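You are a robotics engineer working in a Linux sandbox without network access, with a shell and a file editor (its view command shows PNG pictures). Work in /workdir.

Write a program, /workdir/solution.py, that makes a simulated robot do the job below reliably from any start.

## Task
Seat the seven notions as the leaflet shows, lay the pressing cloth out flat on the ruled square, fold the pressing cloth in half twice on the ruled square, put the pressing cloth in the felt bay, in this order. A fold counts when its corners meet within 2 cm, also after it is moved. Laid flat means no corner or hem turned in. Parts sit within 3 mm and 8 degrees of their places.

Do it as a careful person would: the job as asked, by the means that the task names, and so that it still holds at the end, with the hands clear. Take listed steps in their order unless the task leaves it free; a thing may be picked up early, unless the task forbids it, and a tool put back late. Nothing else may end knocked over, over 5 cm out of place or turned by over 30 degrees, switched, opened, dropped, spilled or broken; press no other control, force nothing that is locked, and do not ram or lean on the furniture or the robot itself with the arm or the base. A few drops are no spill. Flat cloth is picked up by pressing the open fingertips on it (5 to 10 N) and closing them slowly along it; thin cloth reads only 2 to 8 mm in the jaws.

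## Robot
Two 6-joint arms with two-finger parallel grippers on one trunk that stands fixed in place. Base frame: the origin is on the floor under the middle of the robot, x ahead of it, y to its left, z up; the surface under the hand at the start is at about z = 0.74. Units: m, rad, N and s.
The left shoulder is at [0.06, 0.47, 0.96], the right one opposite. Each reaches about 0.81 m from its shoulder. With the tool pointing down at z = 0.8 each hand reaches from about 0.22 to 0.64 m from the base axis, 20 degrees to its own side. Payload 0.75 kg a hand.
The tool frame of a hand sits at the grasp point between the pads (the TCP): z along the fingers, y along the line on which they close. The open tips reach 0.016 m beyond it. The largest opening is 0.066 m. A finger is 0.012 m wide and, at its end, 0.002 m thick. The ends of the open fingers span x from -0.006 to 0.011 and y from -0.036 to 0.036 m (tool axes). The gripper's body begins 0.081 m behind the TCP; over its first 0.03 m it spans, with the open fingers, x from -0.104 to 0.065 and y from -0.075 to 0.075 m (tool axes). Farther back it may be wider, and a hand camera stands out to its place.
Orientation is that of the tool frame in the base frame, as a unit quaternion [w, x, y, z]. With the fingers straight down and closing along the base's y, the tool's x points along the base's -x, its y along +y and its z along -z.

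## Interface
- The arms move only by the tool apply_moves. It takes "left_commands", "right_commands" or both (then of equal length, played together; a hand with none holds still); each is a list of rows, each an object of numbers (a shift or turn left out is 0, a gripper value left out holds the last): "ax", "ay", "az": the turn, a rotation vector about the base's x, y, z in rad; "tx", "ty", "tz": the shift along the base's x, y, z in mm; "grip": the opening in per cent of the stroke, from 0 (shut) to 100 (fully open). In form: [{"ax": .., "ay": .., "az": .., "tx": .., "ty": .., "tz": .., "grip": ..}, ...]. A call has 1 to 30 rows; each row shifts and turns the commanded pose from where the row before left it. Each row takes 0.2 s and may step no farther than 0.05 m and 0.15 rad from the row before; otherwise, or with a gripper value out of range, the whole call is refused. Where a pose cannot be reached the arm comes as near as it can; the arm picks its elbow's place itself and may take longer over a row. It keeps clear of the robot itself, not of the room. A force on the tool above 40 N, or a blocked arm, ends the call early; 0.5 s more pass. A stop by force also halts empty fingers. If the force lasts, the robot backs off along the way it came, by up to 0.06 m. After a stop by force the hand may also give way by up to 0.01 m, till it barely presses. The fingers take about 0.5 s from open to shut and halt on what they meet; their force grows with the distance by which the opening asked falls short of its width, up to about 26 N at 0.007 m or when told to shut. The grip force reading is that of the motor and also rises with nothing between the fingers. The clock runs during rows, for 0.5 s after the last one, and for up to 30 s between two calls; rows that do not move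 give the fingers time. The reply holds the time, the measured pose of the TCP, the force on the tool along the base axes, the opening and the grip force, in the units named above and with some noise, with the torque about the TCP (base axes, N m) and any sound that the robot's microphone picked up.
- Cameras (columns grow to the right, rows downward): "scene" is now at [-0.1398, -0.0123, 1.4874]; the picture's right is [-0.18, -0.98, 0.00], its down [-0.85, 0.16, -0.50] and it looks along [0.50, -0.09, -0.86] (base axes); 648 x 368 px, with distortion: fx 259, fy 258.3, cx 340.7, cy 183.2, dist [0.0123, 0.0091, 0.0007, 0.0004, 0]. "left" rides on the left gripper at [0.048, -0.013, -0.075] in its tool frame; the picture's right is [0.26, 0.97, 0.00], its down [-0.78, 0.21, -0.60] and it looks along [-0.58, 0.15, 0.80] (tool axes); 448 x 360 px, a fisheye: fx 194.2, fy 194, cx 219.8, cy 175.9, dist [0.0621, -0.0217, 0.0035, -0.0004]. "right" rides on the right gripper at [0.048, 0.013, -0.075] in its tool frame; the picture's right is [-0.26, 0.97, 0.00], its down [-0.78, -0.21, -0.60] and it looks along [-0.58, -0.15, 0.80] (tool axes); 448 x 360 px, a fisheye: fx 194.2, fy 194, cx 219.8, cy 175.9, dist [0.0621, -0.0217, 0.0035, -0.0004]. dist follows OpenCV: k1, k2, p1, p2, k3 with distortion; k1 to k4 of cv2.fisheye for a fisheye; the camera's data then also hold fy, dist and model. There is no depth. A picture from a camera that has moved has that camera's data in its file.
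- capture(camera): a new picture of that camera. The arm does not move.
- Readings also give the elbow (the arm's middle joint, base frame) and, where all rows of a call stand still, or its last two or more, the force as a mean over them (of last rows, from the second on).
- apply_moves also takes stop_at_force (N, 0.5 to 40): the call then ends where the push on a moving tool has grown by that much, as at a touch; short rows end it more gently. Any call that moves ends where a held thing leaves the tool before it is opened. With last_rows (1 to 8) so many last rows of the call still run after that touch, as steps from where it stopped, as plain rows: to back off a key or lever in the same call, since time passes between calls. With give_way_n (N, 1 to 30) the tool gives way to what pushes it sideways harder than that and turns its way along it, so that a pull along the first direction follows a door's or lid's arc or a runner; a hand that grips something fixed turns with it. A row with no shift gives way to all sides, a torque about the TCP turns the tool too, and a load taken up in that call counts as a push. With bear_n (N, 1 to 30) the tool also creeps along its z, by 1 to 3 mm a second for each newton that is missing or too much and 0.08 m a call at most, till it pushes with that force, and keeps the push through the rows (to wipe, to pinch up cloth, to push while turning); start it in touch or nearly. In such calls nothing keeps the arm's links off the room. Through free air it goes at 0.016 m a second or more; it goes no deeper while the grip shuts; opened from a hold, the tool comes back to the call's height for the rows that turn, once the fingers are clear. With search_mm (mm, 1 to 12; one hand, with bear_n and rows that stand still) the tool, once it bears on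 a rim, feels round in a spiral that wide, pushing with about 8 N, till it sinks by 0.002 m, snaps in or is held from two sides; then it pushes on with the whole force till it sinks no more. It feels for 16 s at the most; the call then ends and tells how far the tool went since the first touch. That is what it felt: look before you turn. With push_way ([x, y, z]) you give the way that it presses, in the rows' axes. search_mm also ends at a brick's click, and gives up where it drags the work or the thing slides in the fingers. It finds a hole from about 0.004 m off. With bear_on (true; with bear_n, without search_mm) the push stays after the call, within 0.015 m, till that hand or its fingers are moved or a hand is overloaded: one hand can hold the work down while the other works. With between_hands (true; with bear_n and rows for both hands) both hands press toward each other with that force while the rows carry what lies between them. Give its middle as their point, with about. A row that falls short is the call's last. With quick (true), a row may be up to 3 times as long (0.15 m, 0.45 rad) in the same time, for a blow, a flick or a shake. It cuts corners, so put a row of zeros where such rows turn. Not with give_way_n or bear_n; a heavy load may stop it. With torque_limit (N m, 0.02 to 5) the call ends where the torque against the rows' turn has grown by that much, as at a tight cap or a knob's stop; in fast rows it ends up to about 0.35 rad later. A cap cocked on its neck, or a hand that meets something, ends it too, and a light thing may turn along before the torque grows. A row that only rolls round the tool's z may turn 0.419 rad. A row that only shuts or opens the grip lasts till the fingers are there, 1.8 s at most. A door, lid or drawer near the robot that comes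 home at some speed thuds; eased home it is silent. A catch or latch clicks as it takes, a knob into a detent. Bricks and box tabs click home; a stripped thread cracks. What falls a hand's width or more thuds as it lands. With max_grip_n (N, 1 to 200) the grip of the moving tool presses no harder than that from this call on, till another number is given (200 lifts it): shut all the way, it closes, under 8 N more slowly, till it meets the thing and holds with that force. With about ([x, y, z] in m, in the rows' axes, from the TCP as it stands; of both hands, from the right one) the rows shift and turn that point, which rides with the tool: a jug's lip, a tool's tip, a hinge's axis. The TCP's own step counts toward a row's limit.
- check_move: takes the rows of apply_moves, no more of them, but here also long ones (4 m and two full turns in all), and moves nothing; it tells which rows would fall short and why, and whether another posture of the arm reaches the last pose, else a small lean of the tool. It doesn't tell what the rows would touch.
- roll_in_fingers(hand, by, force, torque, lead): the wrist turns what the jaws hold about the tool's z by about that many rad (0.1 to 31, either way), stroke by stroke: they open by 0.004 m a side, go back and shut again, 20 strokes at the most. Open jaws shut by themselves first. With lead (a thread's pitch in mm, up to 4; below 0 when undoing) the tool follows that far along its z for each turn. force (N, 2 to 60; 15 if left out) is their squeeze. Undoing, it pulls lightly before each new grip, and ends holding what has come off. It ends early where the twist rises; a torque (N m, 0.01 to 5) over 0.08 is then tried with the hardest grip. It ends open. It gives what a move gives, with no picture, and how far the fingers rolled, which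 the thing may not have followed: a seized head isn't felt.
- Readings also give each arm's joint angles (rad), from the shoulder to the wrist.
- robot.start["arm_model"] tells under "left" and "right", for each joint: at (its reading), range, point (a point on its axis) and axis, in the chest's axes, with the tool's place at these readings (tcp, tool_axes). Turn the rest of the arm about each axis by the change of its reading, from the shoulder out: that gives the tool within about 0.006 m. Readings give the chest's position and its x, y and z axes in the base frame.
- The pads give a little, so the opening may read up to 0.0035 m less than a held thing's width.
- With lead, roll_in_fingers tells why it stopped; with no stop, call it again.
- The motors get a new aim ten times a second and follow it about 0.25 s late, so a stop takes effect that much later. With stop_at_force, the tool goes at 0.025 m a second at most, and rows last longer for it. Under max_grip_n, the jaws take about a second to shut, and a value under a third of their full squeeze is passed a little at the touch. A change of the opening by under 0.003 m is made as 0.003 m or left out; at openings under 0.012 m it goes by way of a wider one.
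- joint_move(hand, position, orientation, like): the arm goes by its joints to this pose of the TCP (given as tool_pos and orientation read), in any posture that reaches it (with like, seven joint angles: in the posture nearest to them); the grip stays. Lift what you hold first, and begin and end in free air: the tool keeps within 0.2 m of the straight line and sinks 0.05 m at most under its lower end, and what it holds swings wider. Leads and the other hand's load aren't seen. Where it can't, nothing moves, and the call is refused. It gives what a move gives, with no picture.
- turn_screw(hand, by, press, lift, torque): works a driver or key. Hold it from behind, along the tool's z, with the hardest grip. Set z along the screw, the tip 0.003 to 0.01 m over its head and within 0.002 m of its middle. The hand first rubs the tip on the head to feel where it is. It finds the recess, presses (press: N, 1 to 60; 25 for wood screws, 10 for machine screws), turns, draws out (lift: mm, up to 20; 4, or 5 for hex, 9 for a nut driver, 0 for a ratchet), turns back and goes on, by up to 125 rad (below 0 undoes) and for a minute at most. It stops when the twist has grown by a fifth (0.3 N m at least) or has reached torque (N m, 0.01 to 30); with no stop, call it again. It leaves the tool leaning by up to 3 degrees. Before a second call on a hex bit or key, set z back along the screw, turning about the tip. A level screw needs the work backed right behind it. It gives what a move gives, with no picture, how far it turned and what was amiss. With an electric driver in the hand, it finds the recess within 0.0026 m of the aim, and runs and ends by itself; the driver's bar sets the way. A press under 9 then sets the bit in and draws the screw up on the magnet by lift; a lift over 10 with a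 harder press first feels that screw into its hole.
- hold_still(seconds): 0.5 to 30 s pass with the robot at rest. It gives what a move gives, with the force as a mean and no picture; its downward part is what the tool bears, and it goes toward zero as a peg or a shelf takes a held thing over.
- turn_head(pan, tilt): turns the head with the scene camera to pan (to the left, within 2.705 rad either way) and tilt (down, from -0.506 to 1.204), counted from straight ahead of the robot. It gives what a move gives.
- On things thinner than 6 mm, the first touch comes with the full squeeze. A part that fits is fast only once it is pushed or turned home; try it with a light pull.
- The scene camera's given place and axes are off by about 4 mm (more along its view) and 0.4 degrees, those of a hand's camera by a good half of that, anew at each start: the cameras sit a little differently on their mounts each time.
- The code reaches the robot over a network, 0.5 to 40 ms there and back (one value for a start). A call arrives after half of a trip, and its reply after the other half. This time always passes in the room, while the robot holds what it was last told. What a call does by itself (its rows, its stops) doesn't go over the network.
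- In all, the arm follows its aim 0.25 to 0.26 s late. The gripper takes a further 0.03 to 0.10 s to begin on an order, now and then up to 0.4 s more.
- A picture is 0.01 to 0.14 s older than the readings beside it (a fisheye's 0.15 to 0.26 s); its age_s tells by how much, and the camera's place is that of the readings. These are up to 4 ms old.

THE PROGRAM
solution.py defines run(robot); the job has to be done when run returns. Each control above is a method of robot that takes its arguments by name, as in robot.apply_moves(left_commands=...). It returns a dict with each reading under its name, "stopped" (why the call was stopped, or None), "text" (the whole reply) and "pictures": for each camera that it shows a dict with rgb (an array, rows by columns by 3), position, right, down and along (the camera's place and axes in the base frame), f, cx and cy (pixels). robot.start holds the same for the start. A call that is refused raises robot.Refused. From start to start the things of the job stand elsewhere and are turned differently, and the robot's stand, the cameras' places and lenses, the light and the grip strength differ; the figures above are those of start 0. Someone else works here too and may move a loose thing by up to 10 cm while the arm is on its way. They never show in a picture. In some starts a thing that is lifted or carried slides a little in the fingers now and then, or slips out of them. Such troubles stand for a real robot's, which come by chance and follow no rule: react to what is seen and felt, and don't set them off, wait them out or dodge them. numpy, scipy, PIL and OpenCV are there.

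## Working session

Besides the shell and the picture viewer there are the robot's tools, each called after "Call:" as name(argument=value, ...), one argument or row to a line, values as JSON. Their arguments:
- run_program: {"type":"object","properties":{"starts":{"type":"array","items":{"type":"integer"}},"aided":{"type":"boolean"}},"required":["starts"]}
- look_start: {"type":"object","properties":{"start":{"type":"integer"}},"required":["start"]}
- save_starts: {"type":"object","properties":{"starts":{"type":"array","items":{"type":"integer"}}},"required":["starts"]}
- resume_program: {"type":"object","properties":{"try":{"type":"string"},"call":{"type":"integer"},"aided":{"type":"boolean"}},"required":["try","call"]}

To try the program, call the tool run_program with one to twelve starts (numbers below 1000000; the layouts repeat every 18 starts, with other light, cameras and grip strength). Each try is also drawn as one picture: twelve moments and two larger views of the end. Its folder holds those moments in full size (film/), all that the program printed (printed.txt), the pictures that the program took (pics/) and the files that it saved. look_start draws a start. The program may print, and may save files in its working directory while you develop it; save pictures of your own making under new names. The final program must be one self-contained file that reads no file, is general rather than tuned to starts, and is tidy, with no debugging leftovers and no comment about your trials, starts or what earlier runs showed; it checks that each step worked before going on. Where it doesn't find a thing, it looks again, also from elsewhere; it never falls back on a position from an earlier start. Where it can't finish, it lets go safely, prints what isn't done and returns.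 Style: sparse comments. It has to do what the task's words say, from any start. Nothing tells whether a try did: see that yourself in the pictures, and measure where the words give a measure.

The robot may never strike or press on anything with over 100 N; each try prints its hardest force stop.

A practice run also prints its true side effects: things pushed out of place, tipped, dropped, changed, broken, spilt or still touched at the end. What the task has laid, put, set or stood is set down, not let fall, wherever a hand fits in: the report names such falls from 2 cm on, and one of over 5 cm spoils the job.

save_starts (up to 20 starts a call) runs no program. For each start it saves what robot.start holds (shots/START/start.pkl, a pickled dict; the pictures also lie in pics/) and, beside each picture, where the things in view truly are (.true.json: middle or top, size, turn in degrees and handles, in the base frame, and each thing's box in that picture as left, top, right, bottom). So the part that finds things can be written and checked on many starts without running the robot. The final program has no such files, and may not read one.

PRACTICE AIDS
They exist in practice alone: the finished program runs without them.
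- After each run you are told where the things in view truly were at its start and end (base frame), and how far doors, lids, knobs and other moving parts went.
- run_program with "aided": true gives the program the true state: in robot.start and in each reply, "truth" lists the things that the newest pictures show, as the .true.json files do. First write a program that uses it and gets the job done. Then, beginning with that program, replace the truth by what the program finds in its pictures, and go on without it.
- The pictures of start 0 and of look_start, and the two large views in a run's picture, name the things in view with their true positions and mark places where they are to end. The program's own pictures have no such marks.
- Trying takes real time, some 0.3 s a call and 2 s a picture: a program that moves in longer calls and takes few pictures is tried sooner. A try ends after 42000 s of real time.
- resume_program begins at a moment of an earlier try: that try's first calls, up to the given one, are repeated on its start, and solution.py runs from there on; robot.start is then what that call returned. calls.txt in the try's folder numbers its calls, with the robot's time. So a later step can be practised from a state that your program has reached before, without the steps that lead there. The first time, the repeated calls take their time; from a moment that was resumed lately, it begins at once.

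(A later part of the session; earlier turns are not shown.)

View /workdir/view/a.png

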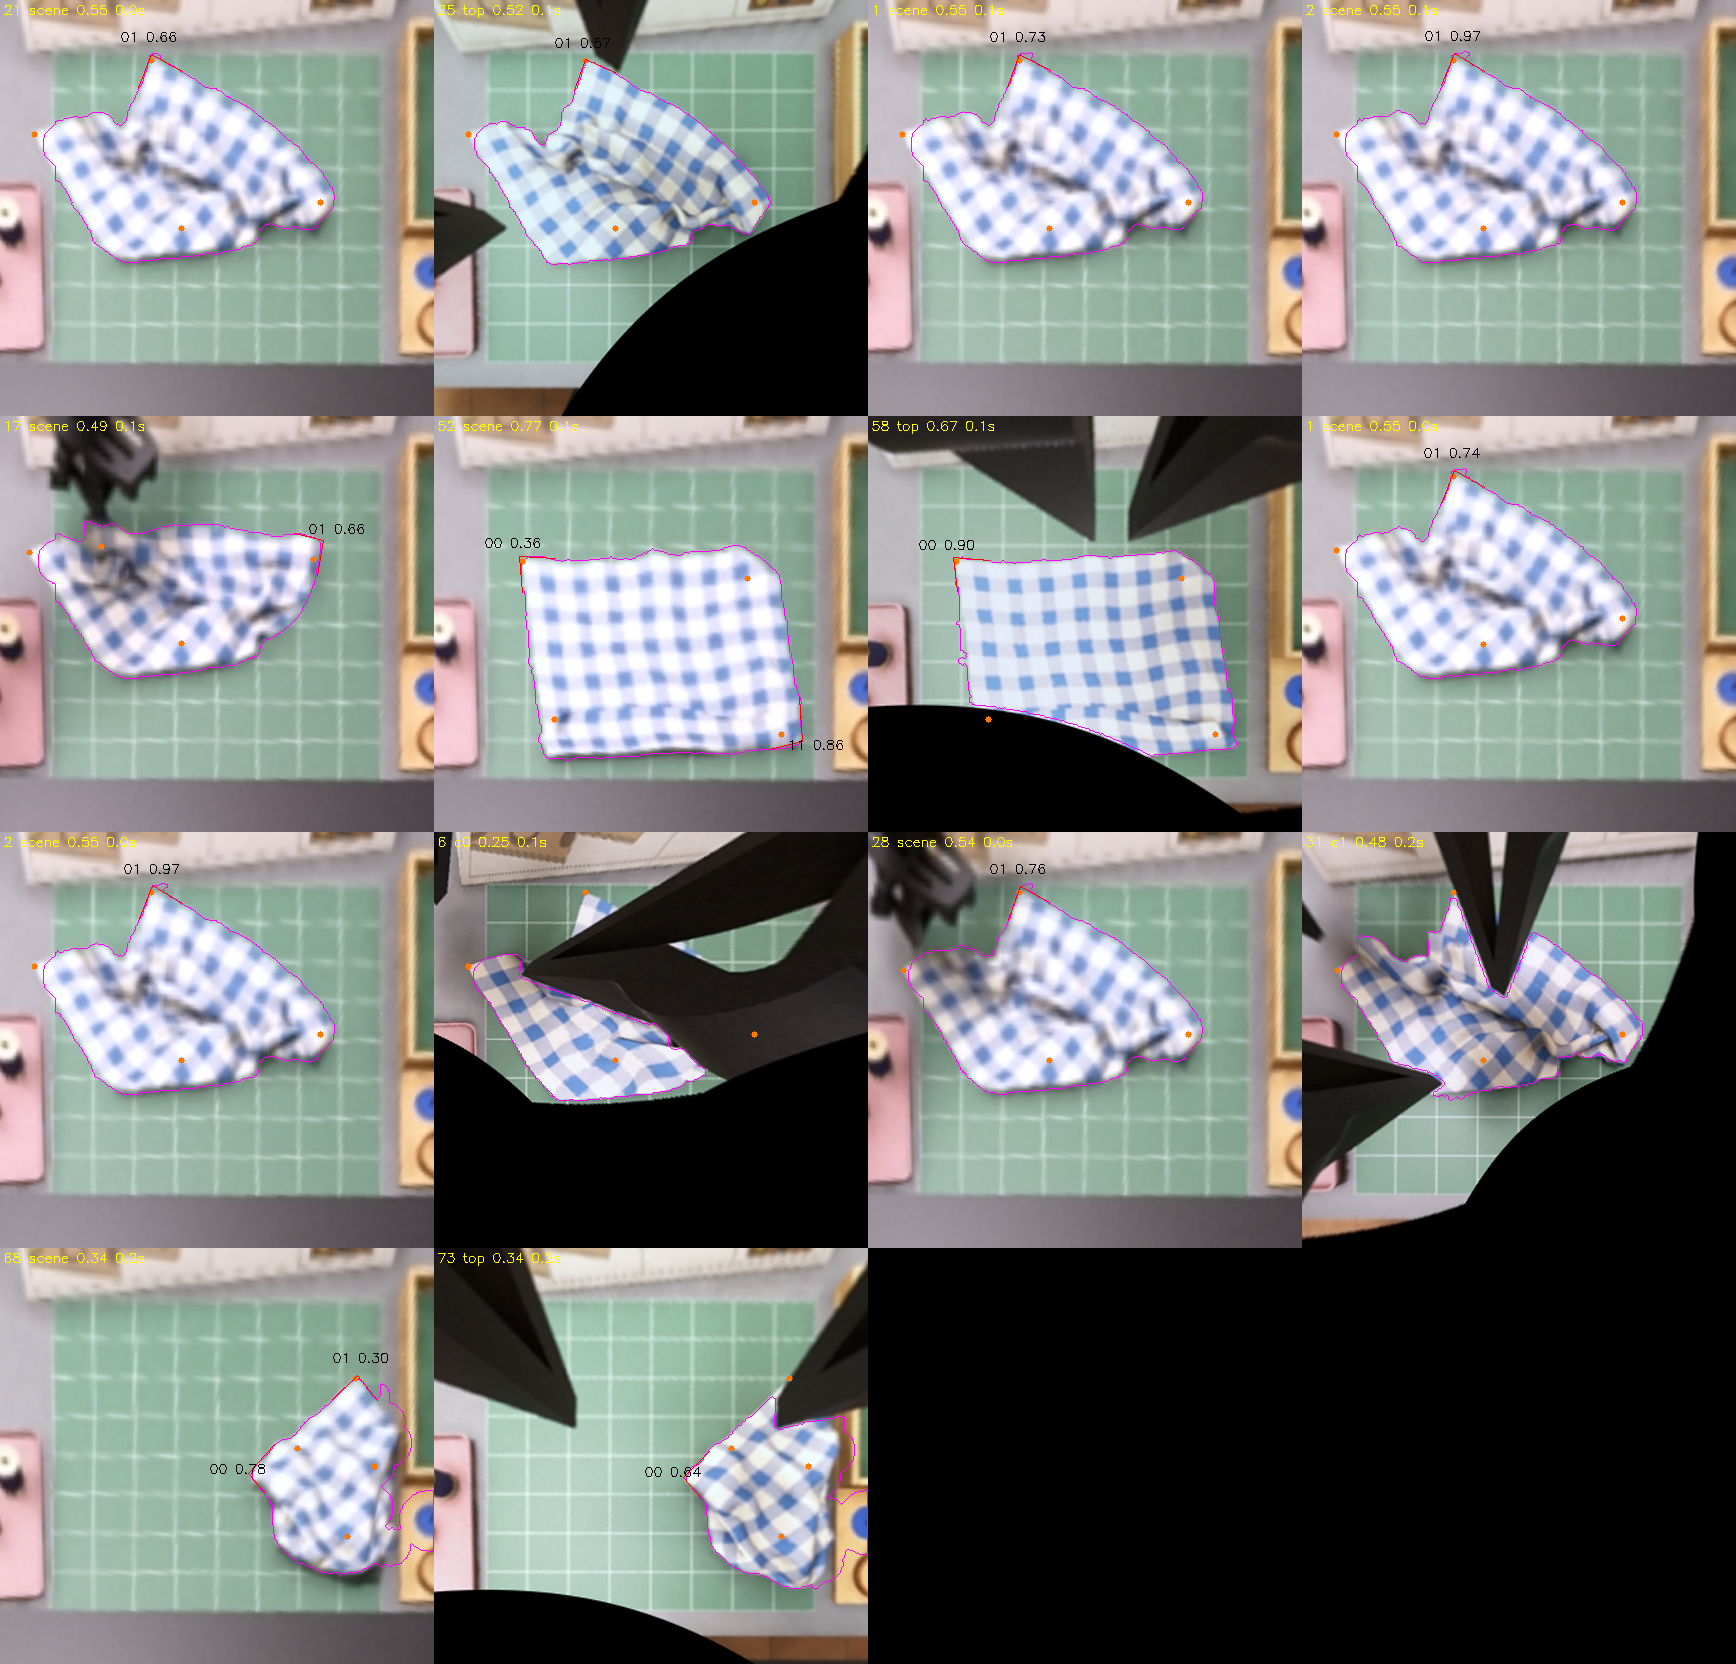

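```bash
cd /workdir && python3 - <<'E'
s=open('src/a_geometry.py').read()
s=s.replace('''class View:
''','''class Solid:
    """A block whose upright edges are rounded, up to being a cylinder."""

    def __init__(self, pose, low, high, rounding=0.0):
        self.pose = pose * Pose(np.add(low, high) / 2, np.eye(3))
        self.half, self.rounding = np.subtract(high, low) / 2, rounding

    def gap(self, points):
        def outside(d):
            return length(np.maximum(d, 0)) + np.minimum(d.max(-1), 0)

        d = np.abs(self.pose.local(points)) - self.half
        return outside(np.stack([outside(d[..., :2] + self.rounding) - self.rounding, d[..., 2]], -1)).min()


def post(foot, radius, height):
    return Solid(Pose(foot, np.eye(3)), [-radius, -radius, -0.05], [radius, radius, height], radius)


def lattice(*axes):
    return np.array(list(itertools.product(*axes)), float)


class View:
''')
open('src/a_geometry.py','w').write(s)
s=open('src/b_robot.py').read()
s=s.replace('''

def tool_axes(''','''BODY = np.array([[-0.107, -0.075, -0.21], [0.062, 0.075, -0.081]])
PLATFORM = Solid(flat_pose(0, 0, 0), [-0.5, -0.8, -0.2], [0.172, 0.8, 0.095])


def hand_points(width):
    """Points on the fingers and on the gripper's body, in the frame of the pads."""
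    back, across, outer, side = lattice(np.r_[0:0.04:0.004, 0.04:0.1:0.01], [0, 0.5, 1], [0, 0.5, 1], [-1, 1]).T
    fingers = np.c_[(0.006 + 0.15 * back) * across - (0.004 + 0.36 * back) * (1 - across),
                    side * (width / 2 + outer * np.minimum(0.002 + 0.48 * back, 0.042)), TIP - back]
    return np.r_[fingers, lattice(*(np.linspace(a, b, n) for a, b, n in zip(*BODY, (9, 8, 3))))]


def clearance(pose, width, solids):
    points = pose(hand_points(width))
    return min(solid.gap(points) for solid in solids)


def tool_axes(''',1)
s=s.replace('''    def between(self''','''    def reaches(self, pose, limit=REACH + 0.008):
        return length(pose([0, 0, -0.2]) - self.shoulder) < limit

    def solid(self):
        return Solid(self.pose, *BODY)

    def between(self''')
s=s.replace('''    def pause(self''','''    def let_go(self, arms, width, rows=3):
        for _ in range(3):
            self.grip({arm: width for arm in arms}, rows)
            if all(arm.width > width - 0.004 for arm in arms):
                return

    def pause(self''')
s=s.replace('''    def park(self, *arms):
        routes = {}
        for arm in arms:
            rest = arm.over([0.33, arm.side * 0.5, 1.02], 0.0)
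            routes[arm] = [arm.pose.shifted(UP * np.clip(0.93 - arm.pose.p[2], 0, 0.2)), rest]
        self.move(routes, step=0.035)
''','''    def park(self, *arms):
        routes = {}
        for arm in arms:
            rest = arm.over([0.33, arm.side * 0.5, 1.02], 0.0)
            if length(rest.p - arm.pose.p) > 0.03:
                routes[arm] = [arm.pose.shifted(UP * np.clip(0.9 - arm.pose.p[2], 0, 0.2)), rest]
        if routes:
            self.move(routes, step=0.035)
''')
open('src/b_robot.py','w').write(s)

s=open('src/d_cloth_sight.py').read()
s=s.replace("self.cover = np.clip(1 - unruled / tint, 0, 1)","self.cover = np.clip((0.75 - unruled / tint) / 0.55, 0, 1)")
s=s.replace("(1 - 2 * np.clip(unruled / tint - 0.5, 0, 0.5))","self.cover")
s=s.replace('''class Corner:''','''def find_checks(view, mat):
    """Where the cloth's blue checks lie, on the ruled square or off it."""
    plan = Plan(mat.p[0] + np.array([-0.25, 0.3]), mat.p[1] + np.array([-0.5, 0.7]), 0.003, TABLE + 0.008)
    rgb = plan.draw(view, blur(view.rgb, 0.6))
    blue, level = tints(rgb)[1].astype(np.float32), rgb.mean(-1)
    blue = np.where(level > 0.4 * np.median(level), np.maximum(blue, 0), 0).astype(np.float32)
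    checks = (cv2.morphologyEx(blue, cv2.MORPH_TOPHAT, disc(6)) > 0.17) & (blue > 0.22)
    checks &= cv2.dilate(level, disc(5)) > 1.1 * np.median(level)
    count, parts = cv2.connectedComponents(cv2.dilate(checks.astype(np.uint8), disc(6)))
    spots = cv2.connectedComponents(checks.astype(np.uint8))[1]
    votes = [0] + [len(np.unique(spots[checks & (parts == i)])) for i in range(1, count)]
    return plan.points[checks & (parts == np.argmax(votes))] if max(votes) >= 6 else None


class Corner:''')
open('src/d_cloth_sight.py','w').write(s)
E
cat > src/g_cloth.py <<'E'
INSET = 0.016
HALF_HOLD = 0.135


def surroundings(rig):
    leaflet = rig.mat * Pose([MAT[0] / 2, 0, 0], turn([0, 0.35, 0]))
    return [PLATFORM, Solid(leaflet, [0, -0.24, 0], [0.05, 0.26, 0.29])] + rig.fixtures


def touching(p, yaw, lean):
    """The pose in which both fingertips touch the level of p, on either side of it."""
    R = tool_axes(yaw, lean * heading(yaw)[:2])
    return Pose(p - R @ [0.001, 0, TIP] + UP * 0.005 * abs(np.sin(lean)), R)


def pinch_pose(arm, p, ridge, width, solids, stray=0.45):
    """The easiest pose that pinches up a ridge through p, with its cost; None if there is none."""
    ridge = arm.outward(p) + wrap(ridge - arm.outward(p), np.pi)
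    options = sorted(((lean ** 2 + 3 * off ** 2 + 0.1 * (ridge + off - arm.outward(p)) ** 2, ridge + off, lean)
                      for off in np.linspace(-stray, stray, 7) for lean in np.radians(np.arange(0, 39, 3.8))))
    for cost, yaw, lean in options:
        pose = touching(p, yaw, lean)
        if arm.reaches(pose) and clearance(pose, width, solids) > 0.008:
            pose.cost = cost
            return pose
    return None


def corner_pose(arm, corner, solids):
    return pinch_pose(arm, at_height(corner.p + INSET * corner.inward, TABLE), bearing(corner.inward), 0.04, solids)


def holds_cloth(arm):
    return 0.0007 < arm.width < 0.02


def pinch(rig, poses, width, lift=0.02):
    """Presses the open fingertips down at these poses, shuts them slowly and lifts."""
    above = {arm: pose.shifted(UP * 0.008) for arm, pose in poses.items()}
    rig.move({arm: [pose.shifted(UP * 0.03), pose] for arm, pose in above.items()}, 0.02, dict.fromkeys(poses, width))
    rig.settle(above, 0.0015, 4)
    heights = np.r_[0.005, 0.002, np.zeros(14)]
    rig.play({arm: [pose.shifted(UP * z) for z in heights] for arm, pose in poses.items()},
             dict.fromkeys(poses, np.interp(np.arange(16), [5, 13], [width, 0])), np.interp(np.arange(16), [2, 4], [0, 6.5]))
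    rig.move({arm: arm.pose.shifted(UP * lift) for arm in poses}, 0.008)
    return all(holds_cloth(arm) for arm in poses)


def survey(rig):
    rig.park(*rig.arms)
    rig.pause()
    return ClothMap(rig.scene(), rig.mat)


def hover(rig, poses):
    """Takes open hands to where their cameras have these poses' fingertips in clear view."""
    routes = {}
    for arm, pose in poses.items():
        spot = pose.shifted(UP * 0.075)
        routes[arm] = [arm.pose.shifted(UP * np.clip(0.86 - arm.pose.p[2], 0, 0.2)), spot.shifted(UP * 0.05), spot]
    rig.move(routes, 0.035, dict.fromkeys(poses, OPENING))


def corner_near(rig, arm, p, within=0.03):
    corners = ClothMap(look_on_mat(rig, arm), rig.mat, 0.001).corners(p, within)
    return corners[0] if corners else None


def drag_onto_mat(rig):
    """Pulls the cloth by its leading side until all of it lies on the ruled square."""
    mat = rig.mat
    for attempt in range(6):
        view = survey(rig).view
        checks = find_checks(view, mat)
        if checks is None:
            continue
        local = mat.local(checks)[:, :2]
        if (np.abs(local) < MAT / 2 - [0.02, 0.035]).all():
            return
        middle = checks.mean(0)
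        goal = mat([-0.04, 0, 0]) if local[:, 1].max() < 0.3 else mat([0.05, 0.1, 0])
        way = unit(at_height(goal - middle, 0))
        front = checks[(checks - middle) @ way > np.percentile((checks - middle) @ way, 80)].mean(0)
        p = at_height(front + 0.012 * (attempt > 1) * heading(2.4 * attempt), TABLE)
        arm = rig.left if p[1] > 0 else rig.right
        pose = pinch_pose(arm, p, arm.outward(p), 0.055, surroundings(rig), 0.9)
        if pose is None:
            continue
        hover(rig, {arm: pose})
        if pinch(rig, {arm: pose}, 0.055):
            end = mat([-0.06, -0.12, 0.04])
            route = [mat([0.06, 0.17, 0.04])] if mat.local(p)[1] > 0.22 else []
            route += list(np.linspace((route or [at_height(p, end[2])])[-1], end, 12)[1:])
            route = [arm.over(q) for q in route if length(arm.lean_to_reach(q)) < 0.62]
            rig.move({arm: route + [route[-1].shifted(-UP * 0.012)]}, 0.018)
        rig.let_go([arm], 0.05)


def held_at(rig, x, z, half=HALF_HOLD):
    """Both hands holding the near hem, x ahead of the middle of the ruled square and z above it."""
    poses = {}
    for arm in rig.arms:
        p = rig.mat([x, rig.cloth_y + arm.side * half, z])
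        lean = arm.lean_to_reach(p)
        lean = lean if length(lean) > 0.25 else 0.25 * heading(arm.outward(p))[:2]
        R = tool_axes(-arm.side * np.pi / 4, lean)
        poses[arm] = Pose(p - R @ [0, 0, TIP - 0.004], R)
    return poses


def carry_hem(rig, stations, step=0.018):
    stations = [held_at(rig, *station) for station in stations]
    return rig.move({arm: [station[arm] for station in stations] for arm in rig.arms}, step)


def take_two_corners(rig, corners):
    solids = surroundings(rig)
    options = []
    for a, b in itertools.permutations(corners, 2):
        poses = corner_pose(rig.left, a, solids), corner_pose(rig.right, b, solids)
        if a.next_to(b) and None not in poses and a.p[1] > b.p[1] - 0.06:
            flipped = np.cross(b.p - a.p, a.inward + b.inward)[2] < 0
            options.append((a.misfit + b.misfit + poses[0].cost + poses[1].cost + 0.3 * flipped, a, b))
    if not options:
        return False
    _, a, b = min(options, key=lambda option: option[0])
    for arm, corner in ((rig.left, a), (rig.right, b)):
        pose = corner_pose(arm, corner, solids)
        if pose is None:
            return False
        hover(rig, {arm: pose})
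        corner = corner_near(rig, arm, corner.p, 0.03 if arm is rig.left else 0.07)
        pose = corner and corner_pose(arm, corner, solids)
        if pose is None or not pinch(rig, {arm: pose}, 0.04):
            return False
        if arm is rig.left:
            if length(a.p - b.p) < 0.25 or a.p[1] - b.p[1] < 0.2:
                rig.move({arm: arm.over(b.p + 0.25 * unit(unit(a.p - b.p) + [0, 1.5, 0]) + UP * 0.05)}, 0.015)
            solids = solids + [arm.solid()]
    return True


def lay_out(rig):
    x = np.clip(rig.mat.local((rig.left.pose.p + rig.right.pose.p) / 2)[0], -0.1, 0.05)
    if not carry_hem(rig, [(x, 0.12, 0.12), (x + 0.03, 0.31), (0.165, 0.31)]):
        return False
    rig.pause(1.0)
    DEV('hang')
    if not carry_hem(rig, [(0.15, 0.285), (0.08, 0.235), (-0.11, 0.035), (-0.139, 0.008)], 0.014):
        return False
    DEV('down')
    return True
E
python3 - <<'E'
s=open('/workdir/src/d_cloth_sight.py').read()
s=s.replace('''    def corners(self):''','''    def corners(self, near=None, within=np.inf):''')
s=s.replace('''                found.append(self.match(points[i], unit(a[i] + b[i])))
        return sorted((c for c in found if c.misfit < 1), key=lambda c: c.misfit)''','''                if near is None or length(points[i] - near) < within:
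                    found.append(self.match(points[i], unit(a[i] + b[i])))
        return sorted((c for c in found if c.misfit < 1.5), key=lambda c: c.misfit)''')
open('/workdir/src/d_cloth_sight.py','w').write(s)
s=open('/workdir/src/b_robot.py').read()
s=s.replace('''        self.mat = None
''','''        self.mat = None
        self.fixtures = []
        self.cloth_y = 0.0
''')
open('/workdir/src/b_robot.py','w').write(s)
E
cat > common.py <<'E'
import sys
_scene=Rig.scene; _lom=look_on_mat
def _tag(): 
    f=sys._getframe(2)
    return f.f_code.co_name+'<'+f.f_back.f_code.co_name
def _s(rig):
    v=_scene(rig); keep('scene '+_tag(),v); return v
Rig.scene=_s
def look_on_mat(rig,arm):
    v=_lom(rig,arm); keep(arm.name[0].upper()+' '+_tag(),v,sure=v.sure); return v
def DEV(tag,cams=''):
    keep(tag,_scene(RIG)); t=SPY.truth.get('pressing cloth')
    for a in RIG.arms:
        if a.name[0] in cams: keep(a.name[0].upper()+' '+tag,RIG.look(a))
    if t: print(SPY.n,tag,(1e3*(np.array(t['own_corners'])-SPY.truth['ruled square']['top'])).round().astype(int).tolist(),t['lies_open'],t['top_z'],[a.width for a in RIG.arms])
def resume(robot):
    rig=Rig(robot); restore(rig,STATE); _scene(rig)
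    return rig,rig.left,rig.right
def begin(robot):
    rig=Rig(robot); L,R=rig.arms
    rig.park(L,R); calibrate_scene(rig); calibrate_arm(rig,R); rig.park(R); calibrate_arm(rig,L); mark(rig,'calibrated')
    return rig,L,R
def run(robot): devrun(robot,body)
E
cat > e10.py <<'E'
def body(robot):
    rig,L,R=begin(robot)
    drag_onto_mat(rig); DEV('dragged'); mark(rig,'dragged')
    for k in range(2):
        C=survey(rig).corners(); print([(c.blue,round(c.misfit,2),(1e3*rig.mat.local(c.p)[:2]).round()) for c in C])
        ok=take_two_corners(rig,C); print('took',ok)
        if ok: lay_out(rig)
        rig.let_go(rig.arms,0.03); rig.park(L,R); DEV('laid'); mark(rig,'laid')
        if not ok: break
E
./x.sh e10.py; python3 - <<'E'
from dev import *
for s in range(18):
    v=View(shot(s)['pictures']['scene']); t=truth(s); m=flat_pose(*t['ruled square']['top'][:2],0)
    v.green,_=ruled_lines(v.rgb,5); v.rgb=(v.rgb*white_balance(v,m)).astype(np.float32)
    c=find_checks(v,m); print(s,m.p[:2],None if c is None else (len(c),m.local(c).min(0)[:2],m.local(c).max(0)[:2]))
E
```

```text
0 [ 0.4  -0.08] (385, array([0.053, 0.31 ]), array([0.209, 0.493]))
1 [ 0.4  -0.13] (283, array([0.062, 0.31 ]), array([0.218, 0.493]))
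2 [ 0.45 -0.13] (349, array([0.068, 0.313]), array([0.233, 0.499]))
3 [ 0.4  -0.18] (284, array([0.071, 0.316]), array([0.227, 0.496]))
4 [ 0.45 -0.13] (254, array([0.062, 0.313]), array([0.227, 0.496]))
5 [ 0.4  -0.08] (390, array([0.056, 0.307]), array([0.218, 0.49 ]))
6 [ 0.4  -0.08] (241, array([0.053, 0.313]), array([0.209, 0.49 ]))
7 [ 0.4  -0.08] (384, array([0.062, 0.304]), array([0.224, 0.487]))
8 [ 0.4  -0.18] (280, array([0.062, 0.313]), array([0.221, 0.499]))
9 [ 0.4  -0.13] (399, array([0.062, 0.301]), array([0.221, 0.484]))
10 [ 0.4  -0.13] (352, array([0.062, 0.322]), array([0.221, 0.505]))
11 [ 0.5  -0.08] (346, array([0.065, 0.316]), array([0.233, 0.502]))
12 [ 0.4  -0.18] (396, array([0.074, 0.316]), array([0.236, 0.502]))
13 [ 0.4  -0.13] (349, array([0.062, 0.316]), array([0.224, 0.499]))
14 [ 0.4  -0.18] (172, array([0.059, 0.313]), array([0.176, 0.493]))
15 [ 0.4  -0.18] (346, array([0.065, 0.319]), array([0.221, 0.502]))
16 [ 0.4  -0.13] (297, array([0.059, 0.307]), array([0.179, 0.487]))
17 [ 0.4  -0.08] (421, array([0.053, 0.31 ]), array([0.212, 0.493]))
```

Call:
run_program(
  starts=[3,11],
  aided=true,
)

```text
start 3: the program ran to its end; ended at 188 s after 101 calls; force stops 0; side effects: none; picture: runs/016_start3/film.png
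truly, at the start (base frame, m): blue cotton reel middle [0.334, 0.115, 0.764], turned -46.0 degrees; red cotton reel middle [0.315, 0.236, 0.764], turned -20.0 degrees; black cotton reel middle [0.345, 0.179, 0.764], turned -22.0 degrees; tailors thimble middle [0.392, 0.263, 0.755], turned -48.0 degrees; round tape measure middle [0.455, 0.065, 0.751], turned -150.0 degrees; little pincushion middle [0.266, 0.125, 0.763], turned 104.0 degrees; chalk pen middle [0.252, 0.062, 0.776], turned -48.0 degrees; pressing cloth middle [0.52, 0.241, 0.756], its own corners [[0.473, 0.346, 0.741], [0.46, 0.2, 0.74], [0.578, 0.187, 0.741], [0.589, 0.336, 0.741]], 30% lying open; ruled square top [0.4, -0.18, 0.74], turned -90.0 degrees; felt bay top [0.475, -0.515, 0.748], turned -90.0 degrees; pink notions tray middle [0.312, 0.165, 0.746], turned -90.0 degrees; leaflet middle [0.701, -0.163, 0.873], turned -93.0 degrees; wooden fitting tray middle [0.41, -0.515, 0.758], turned -90.0 degrees
truly, at the end (base frame, m): blue cotton reel middle [0.334, 0.115, 0.764], turned -46.0 degrees; red cotton reel middle [0.315, 0.236, 0.764], turned -20.0 degrees; black cotton reel middle [0.345, 0.179, 0.764], turned -22.0 degrees; tailors thimble middle [0.392, 0.263, 0.755], turned -48.0 degrees; round tape measure middle [0.433, 0.043, 0.751], turned -173.0 degrees; little pincushion middle [0.266, 0.125, 0.763], turned 104.0 degrees; chalk pen middle [0.252, 0.062, 0.776], turned -48.0 degrees; pressing cloth middle [0.345, -0.208, 0.743], its own corners [[0.261, -0.04, 0.755], [0.468, -0.099, 0.741], [0.469, -0.361, 0.759], [0.255, -0.322, 0.745]], 86% lying open; ruled square top [0.4, -0.18, 0.74], turned -90.0 degrees; felt bay top [0.475, -0.515, 0.748], turned -90.0 degrees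; wooden fitting tray middle [0.41, -0.515, 0.758], turned -90.0 degrees; pink notions tray middle [0.312, 0.165, 0.746], turned -90.0 degrees
== call 28 t 39.5 calibrated
   [call 37 stop] stopped in row 7 (left hand): the held thing left the tool; the commanded pose is now the measured one []
66 dragged [[48, 182, 1], [5, -7, 1], [-95, -122, 5], [161, -38, 1]] 0.49 0.774 [0.05, 0.0503]
== call 66 t 122.3 dragged
[((0, 0), np.float64(0.33), array([ 47., 182.])), ((0, 1), np.float64(0.44), array([163., -40.]))]
took True
91 hang [[159, 128, 302], [169, 95, 81], [186, -134, 64], [183, -118, 306]] 0.11 1.065 [0.002, 0.0017]
94 down [[-149, 143, 7], [71, 82, 1], [79, -170, 23], [-127, -124, 1]] 0.82 0.763 [0.002, 0.0017]
97 laid [[-139, 140, 15], [68, 81, 1], [69, -181, 19], [-145, -142, 5]] 0.86 0.759 [0.0303, 0.0299]
== call 97 t 185.3 laid
[((1, 0), np.float64(1.39), array([-144.,  131.]))]
took False
101 laid [[-139, 140, 15], [68, 81, 1], [69, -181, 19], [-145, -142, 5]] 0.86 0.759 [0.0303, 0.0299]
== call 101 t 187.7 laid

start 11: the program ran to its end; ended at 253 s after 122 calls; force stops 0; side effects: none; picture: runs/016_start11/film.png
truly, at the start (base frame, m): blue cotton reel middle [0.467, 0.17, 0.764], turned -87.0 degrees; red cotton reel middle [0.444, 0.344, 0.764], turned 172.0 degrees; black cotton reel middle [0.424, 0.225, 0.764], turned -81.0 degrees; tailors thimble middle [0.491, 0.253, 0.755], turned -68.0 degrees; round tape measure middle [0.346, 0.37, 0.755], turned 33.0 degrees; little pincushion middle [0.398, 0.175, 0.763], turned 92.0 degrees; chalk pen middle [0.521, 0.198, 0.772], turned 148.0 degrees; pressing cloth middle [0.62, 0.341, 0.756], its own corners [[0.573, 0.446, 0.741], [0.56, 0.3, 0.74], [0.678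, 0.287, 0.741], [0.689, 0.436, 0.741]], 30% lying open; ruled square top [0.5, -0.08, 0.74], turned -90.0 degrees; felt bay top [0.575, -0.415, 0.748], turned -90.0 degrees; pink notions tray middle [0.412, 0.264, 0.746], turned -87.0 degrees
truly, at the end (base frame, m): blue cotton reel middle [0.467, 0.17, 0.764], turned -87.0 degrees; red cotton reel middle [0.444, 0.344, 0.764], turned 172.0 degrees; black cotton reel middle [0.424, 0.225, 0.764], turned -81.0 degrees; tailors thimble middle [0.491, 0.253, 0.755], turned -68.0 degrees; round tape measure middle [0.346, 0.37, 0.755], turned 33.0 degrees; little pincushion middle [0.398, 0.175, 0.763], turned 92.0 degrees; chalk pen middle [0.519, 0.195, 0.772], turned 143.0 degrees; pressing cloth middle [0.476, -0.056, 0.747], its own corners [[0.475, 0.151, 0.764], [0.421, -0.042, 0.759], [0.431, -0.245, 0.741], [0.662, -0.067, 0.741]], 68% lying open; ruled square top [0.5, -0.08, 0.74], turned -90.0 degrees; felt bay top [0.575, -0.415, 0.748], turned -90.0 degrees; wooden fitting tray middle [0.51, -0.415, 0.758], turned -90.0 degrees; pink notions tray middle [0.412, 0.264, 0.746], turned -87.0 degrees
== call 27 t 39.7 calibrated
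   [call 35 stop] stopped in row 13 (left hand): the held thing left the tool; the commanded pose is now the measured one []
   [call 73 stop] stopped in row 13 (right hand): the held thing left the tool; the commanded pose is now the measured one []
   [call 86 stop] stopped in row 13 (right hand): the held thing left the tool; the commanded pose is now the measured one []
102 dragged [[-65, 31, 1], [-63, -123, 7], [-58, -210, 9], [100, 3, 1]] 0.41 0.782 [0.0499, 0.0499]
== call 102 t 213.0 dragged
[((0, 0), np.float64(0.22), array([-66.,  33.])), ((0, 1), np.float64(0.27), array([103.,   4.]))]
took False
122 laid [[-25, 231, 24], [-79, 38, 19], [-69, -165, 1], [162, 13, 1]] 0.68 0.778 [0.0295, 0.0301]
== call 122 t 253.1 laid
```

```bash
cd /workdir && cat > cs.py <<'E'
from t_cloth import *
ims=[]
for r in sys.argv[1].split(','):
    for v in views(r):
        if 'calibrate' in v.tag: continue
        v.tag=v.tag.replace('survey<','').replace('corner_near<','')[:24]
        if v.tag.startswith(('hang','mid','raw')) : ims.append(label(cv2.resize(v.rgb[40:290,200:460],(433,416),interpolation=cv2.INTER_CUBIC),f'{v.call} {v.tag}'))
        elif v.fisheye and not hasattr(v,'sure'): ims.append(label(cv2.resize(upright(v)[:,36:411],(433,416)),f'{v.call} {v.tag}'))
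        else: ims.append(draw(v))
if len(sys.argv)>2: ims=eval('ims['+sys.argv[2]+']')
show('a',montage(ims,5,0.85))
E
python3 cs.py 016_start3,016_start11
```

```text
(no output)
```

View /workdir/view/a.png

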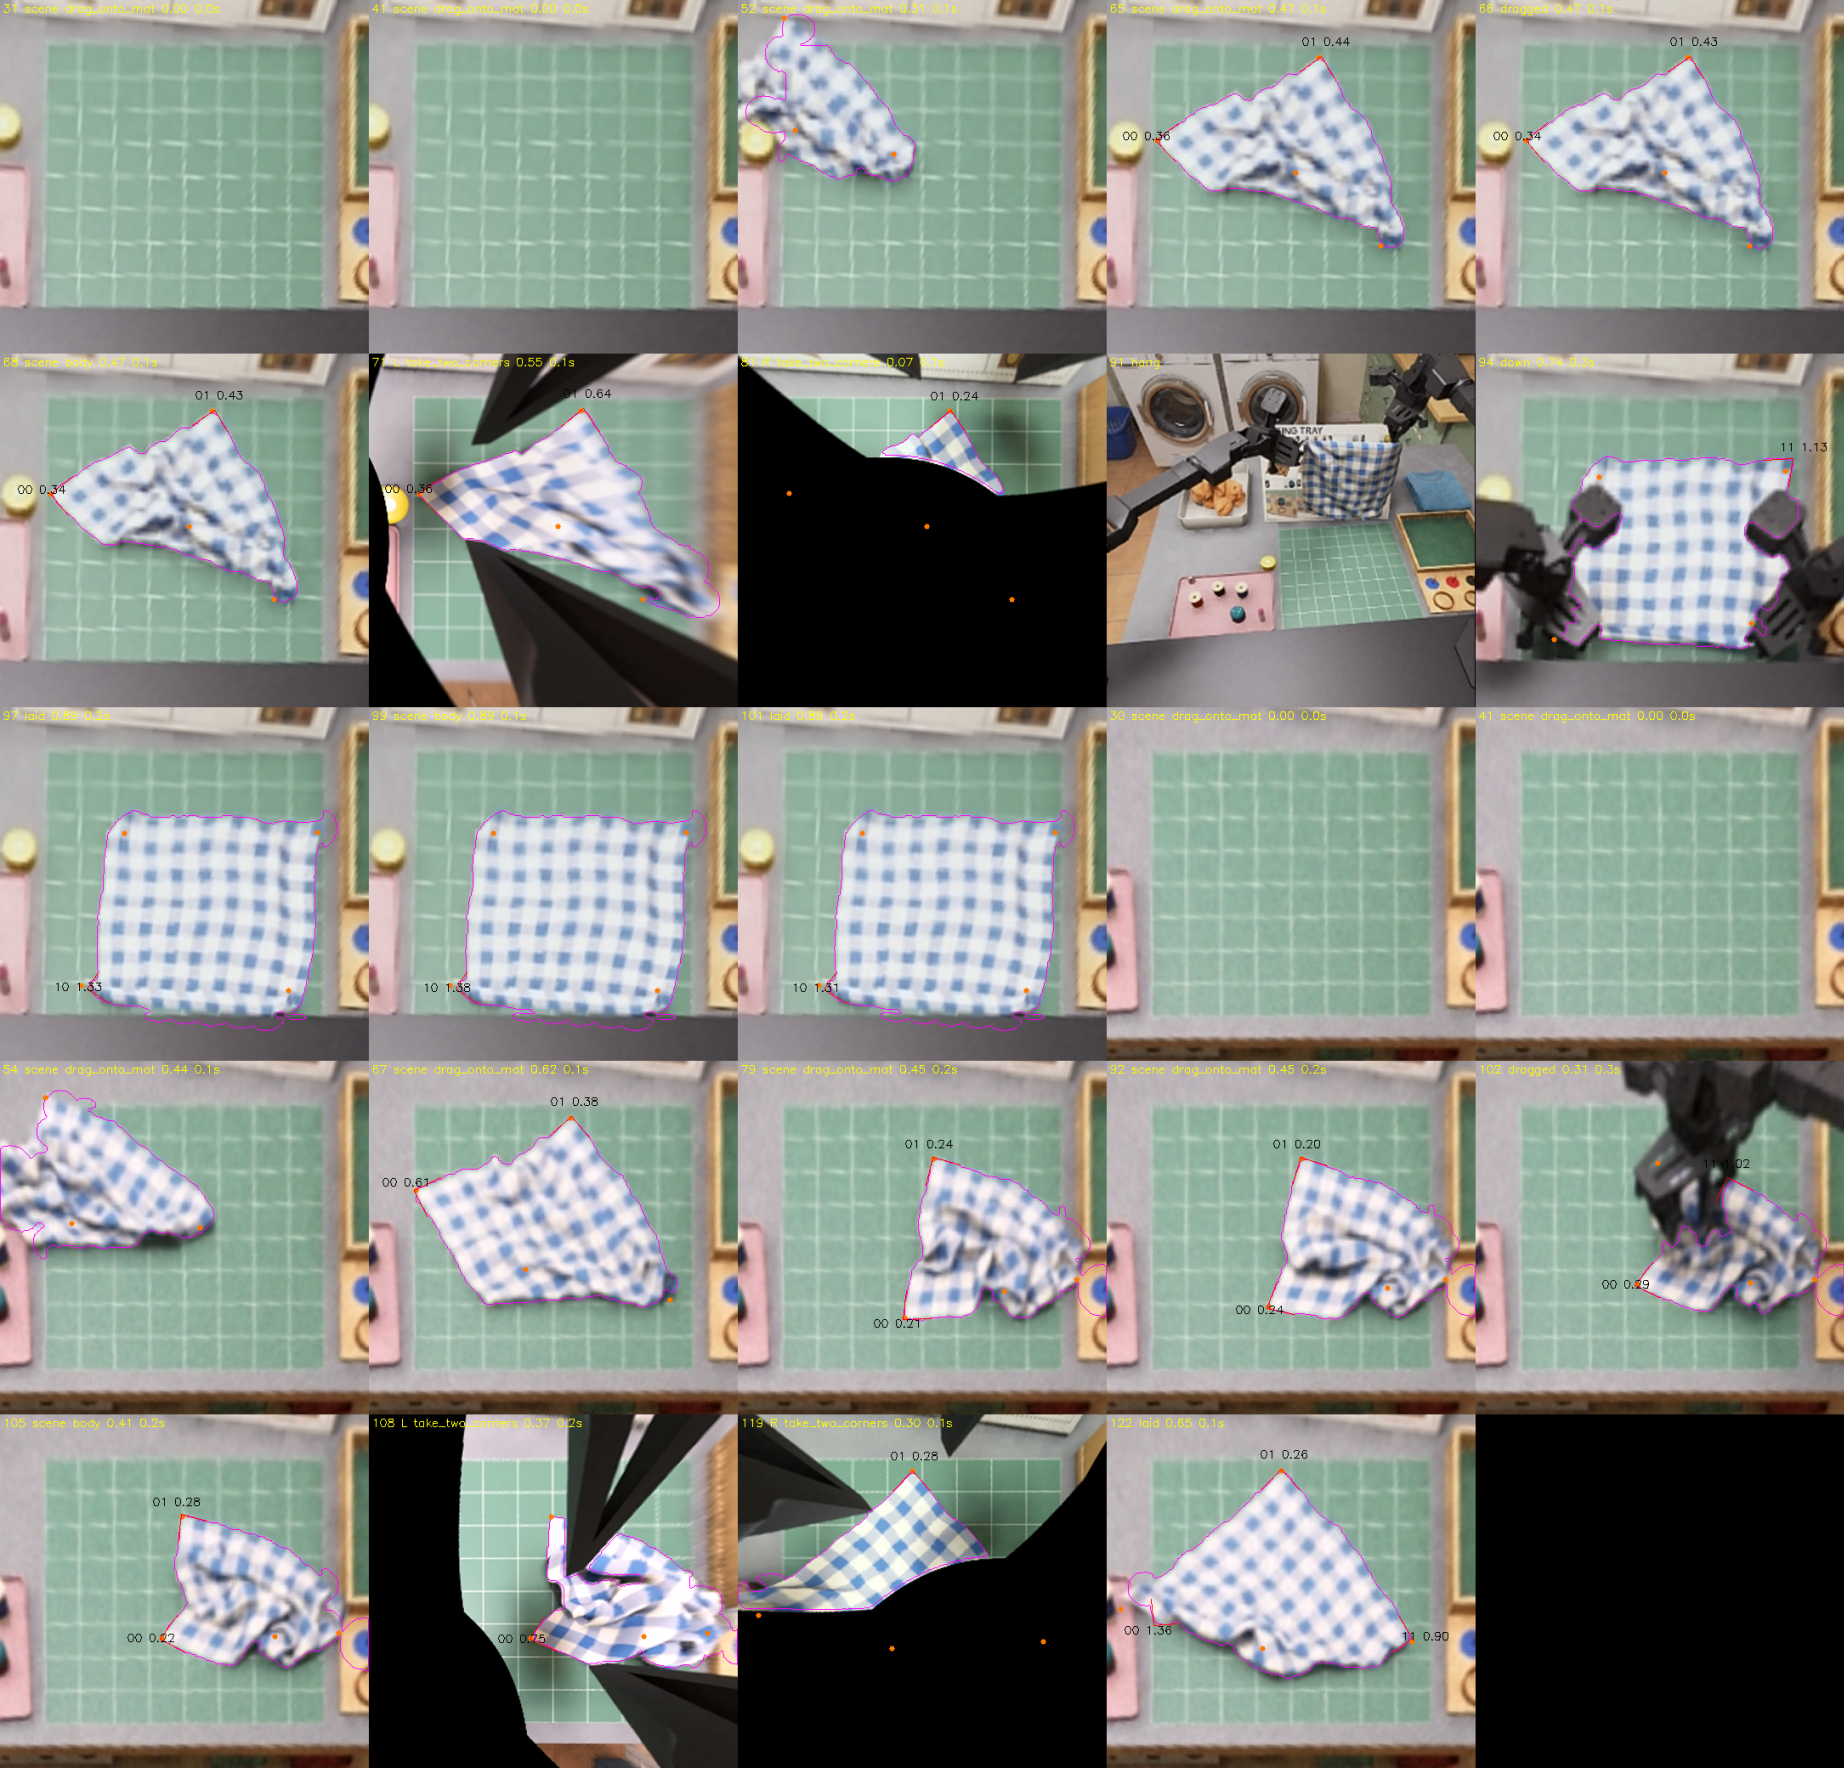

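```bash
cd /workdir && python3 - <<'E'
from dev import *
V={v.tag:v for v in views('016_start3')}; W={v.tag:v for v in views('010')}
ims=[]
for v in (V['hang'],W['hang'],V['down'],V['laid']):
    off=v.mat.p-v.truth['ruled square']['top']; C=np.array(v.truth['pressing cloth']['own_corners'])+off
    im=big(v.rgb,7); dots(im,v.project(C),7,r=4); c=(v.project(C).mean(0)*7).astype(int)
    ims.append(im[c[1]-340:c[1]+340,c[0]-450:c[0]+450])
show('a',montage(ims,2,1))
E
```

```text
(no output)
```

View /workdir/view/a.png

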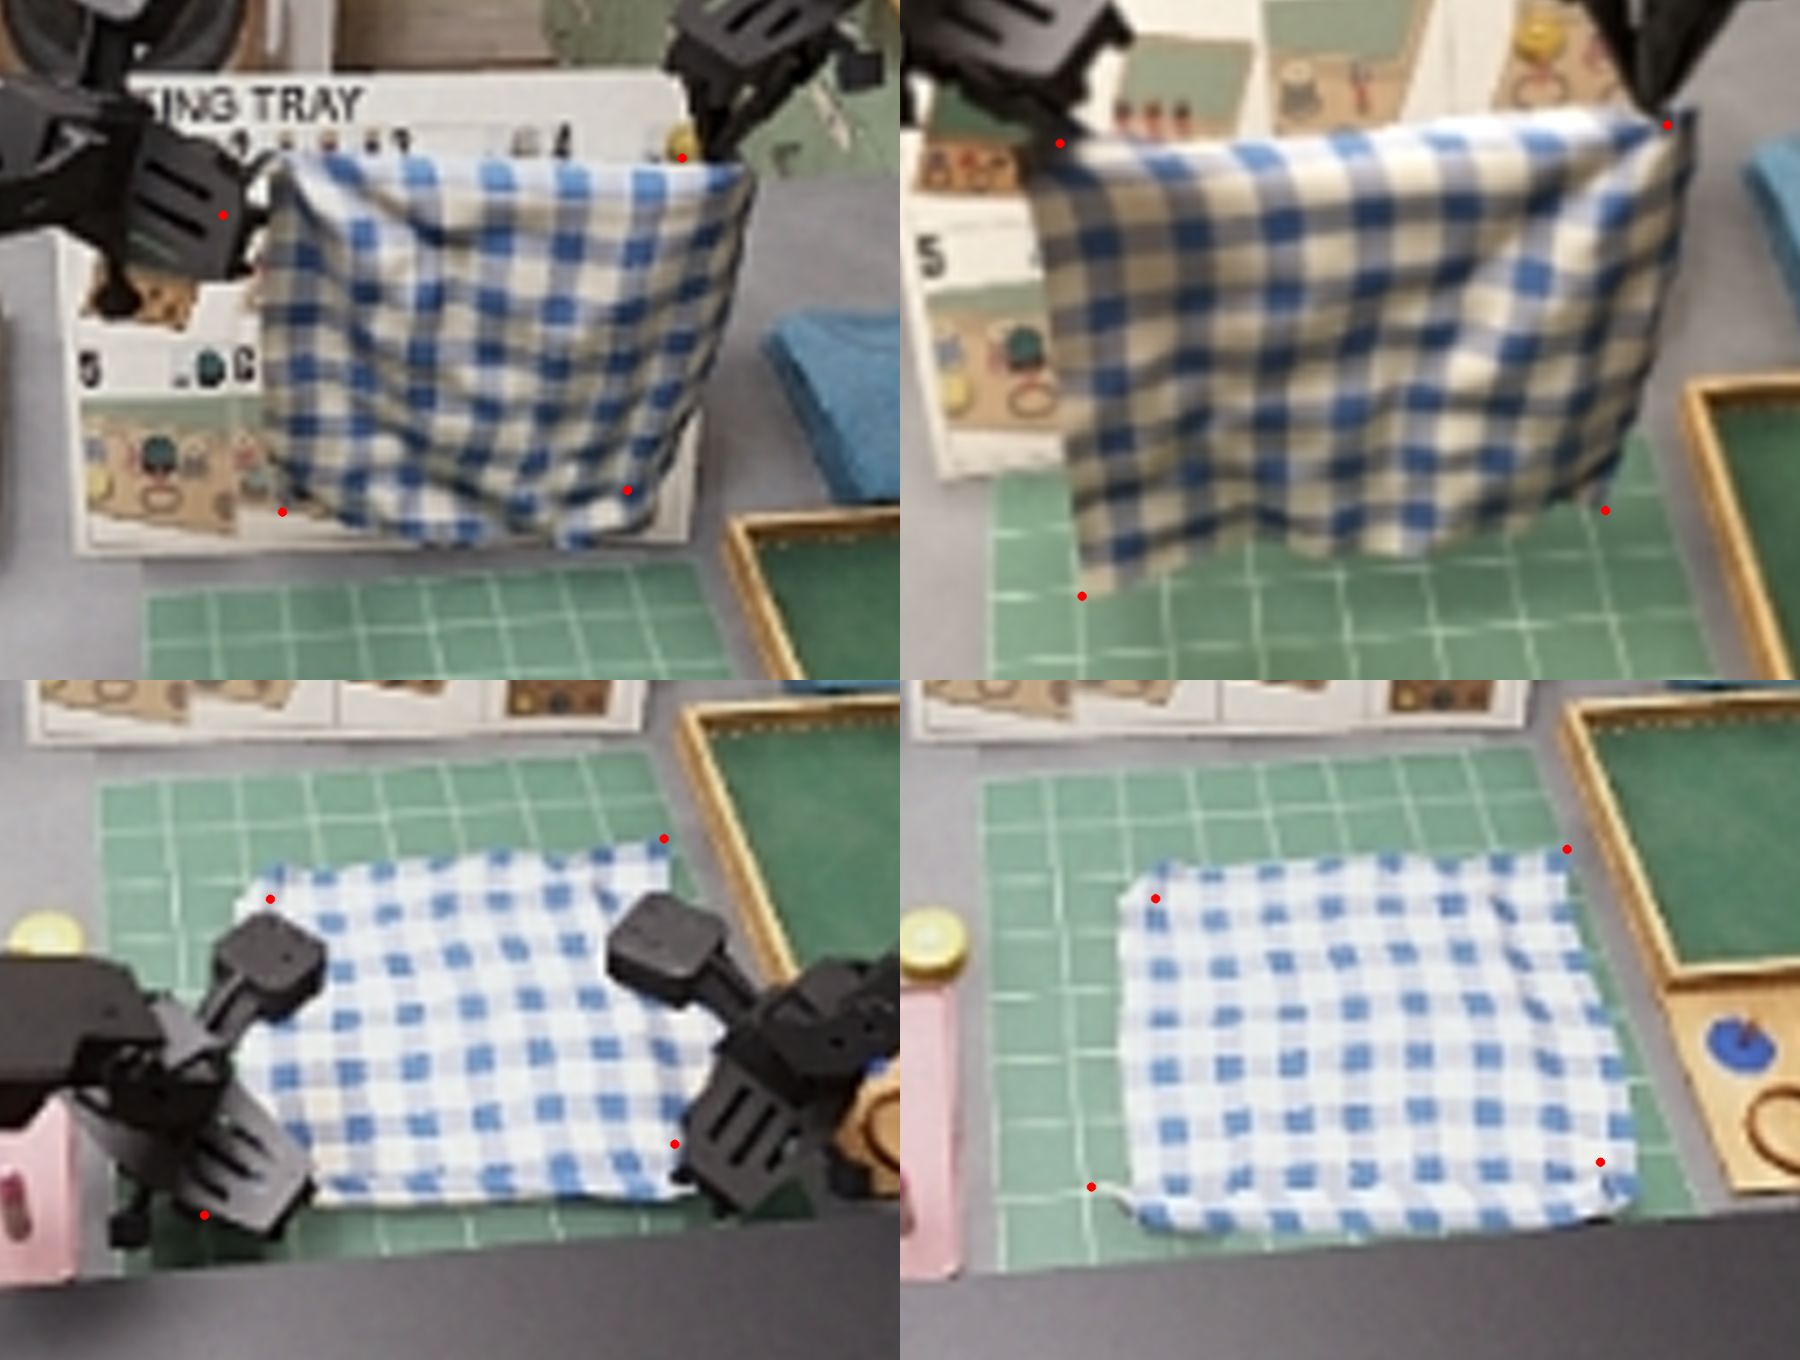

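```bash
cd /workdir && python3 - <<'E'
s=open('src/g_cloth.py').read()
a=s.index('def held_at'); b=s.index('def take_two_corners')
s=s[:a]+'''def held_at(rig, x, z, inward, half=HALF_HOLD):
    """Both hands with a hem, x ahead of the middle of the ruled square and z above it.

    inward is the angle from the x axis at which the diagonals run into the cloth from the held corners.
    """
    poses = {}
    for arm in rig.arms:
        p = rig.mat([x, rig.cloth_y + arm.side * half, z])
        lean = arm.lean_to_reach(p + UP * 0.01, REACH + 0.005)
        lean = lean if length(lean) > 0.25 else 0.25 * heading(arm.outward(p))[:2]
        yaw = arm.outward(p) + np.clip(wrap(arm.twist - arm.side * inward - arm.outward(p)), -1.6, 1.6)
        R = tool_axes(yaw, lean)
        poses[arm] = Pose(p - R @ [0, 0, TIP - 0.004], R)
    return poses


def carry_hem(rig, stations, step=0.018):
    stations = [held_at(rig, *station) for station in stations]
    return rig.move({arm: [station[arm] for station in stations] for arm in rig.arms}, step)


'''+s[b:]
s=s.replace('''    _, a, b = min(options, key=lambda option: option[0])
''','''    _, a, b = min(options, key=lambda option: option[0])
    rig.way = 1 if np.cross(b.p - a.p, a.inward + b.inward)[2] < 0 else -1
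''')
s=s.replace('''            return False
        if arm is rig.left:
''','''            return False
        arm.twist = yaw_and_lean(pose.R)[0] - bearing(corner.inward)
        if arm is rig.left:
''')
a=s.index('def lay_out')
s=s[:a]+'''def lay_out(rig):
    way = rig.way
    inward = np.pi / 2 + way * np.pi / 4
    x = np.clip(rig.mat.local((rig.left.pose.p + rig.right.pose.p) / 2)[0], -0.1, 0.05)
    if not carry_hem(rig, [(x, 0.12, inward, 0.12), (x, 0.31, inward), (-way * 0.17, 0.31, inward)]):
        return False
    rig.pause(1.0)
    DEV('hang')
    for x,z in [(-0.17, 0.285), (-0.09, 0.235), (0.0,0.15),(0.11, 0.035), (0.125, 0.012)]:
        carry_hem(rig, [(way*x,z,inward)], 0.014); DEV('mid')
    return True
'''
open('src/g_cloth.py','w').write(s)
E
cat > e11.py <<'E'
def body(robot):
    rig,L,R=resume(robot)
    C=survey(rig).corners(); print([(c.blue,round(c.misfit,2),(1e3*rig.mat.local(c.p)[:2]).round()) for c in C])
    ok=take_two_corners(rig,C); print('took',ok,rig.way); mark(rig,'took')
    if ok: lay_out(rig)
    rig.let_go(rig.arms,0.03); rig.park(L,R); DEV('laid'); mark(rig,'laid')
E
./x.sh e11.py 016_start3
```

```text
(no output)
```

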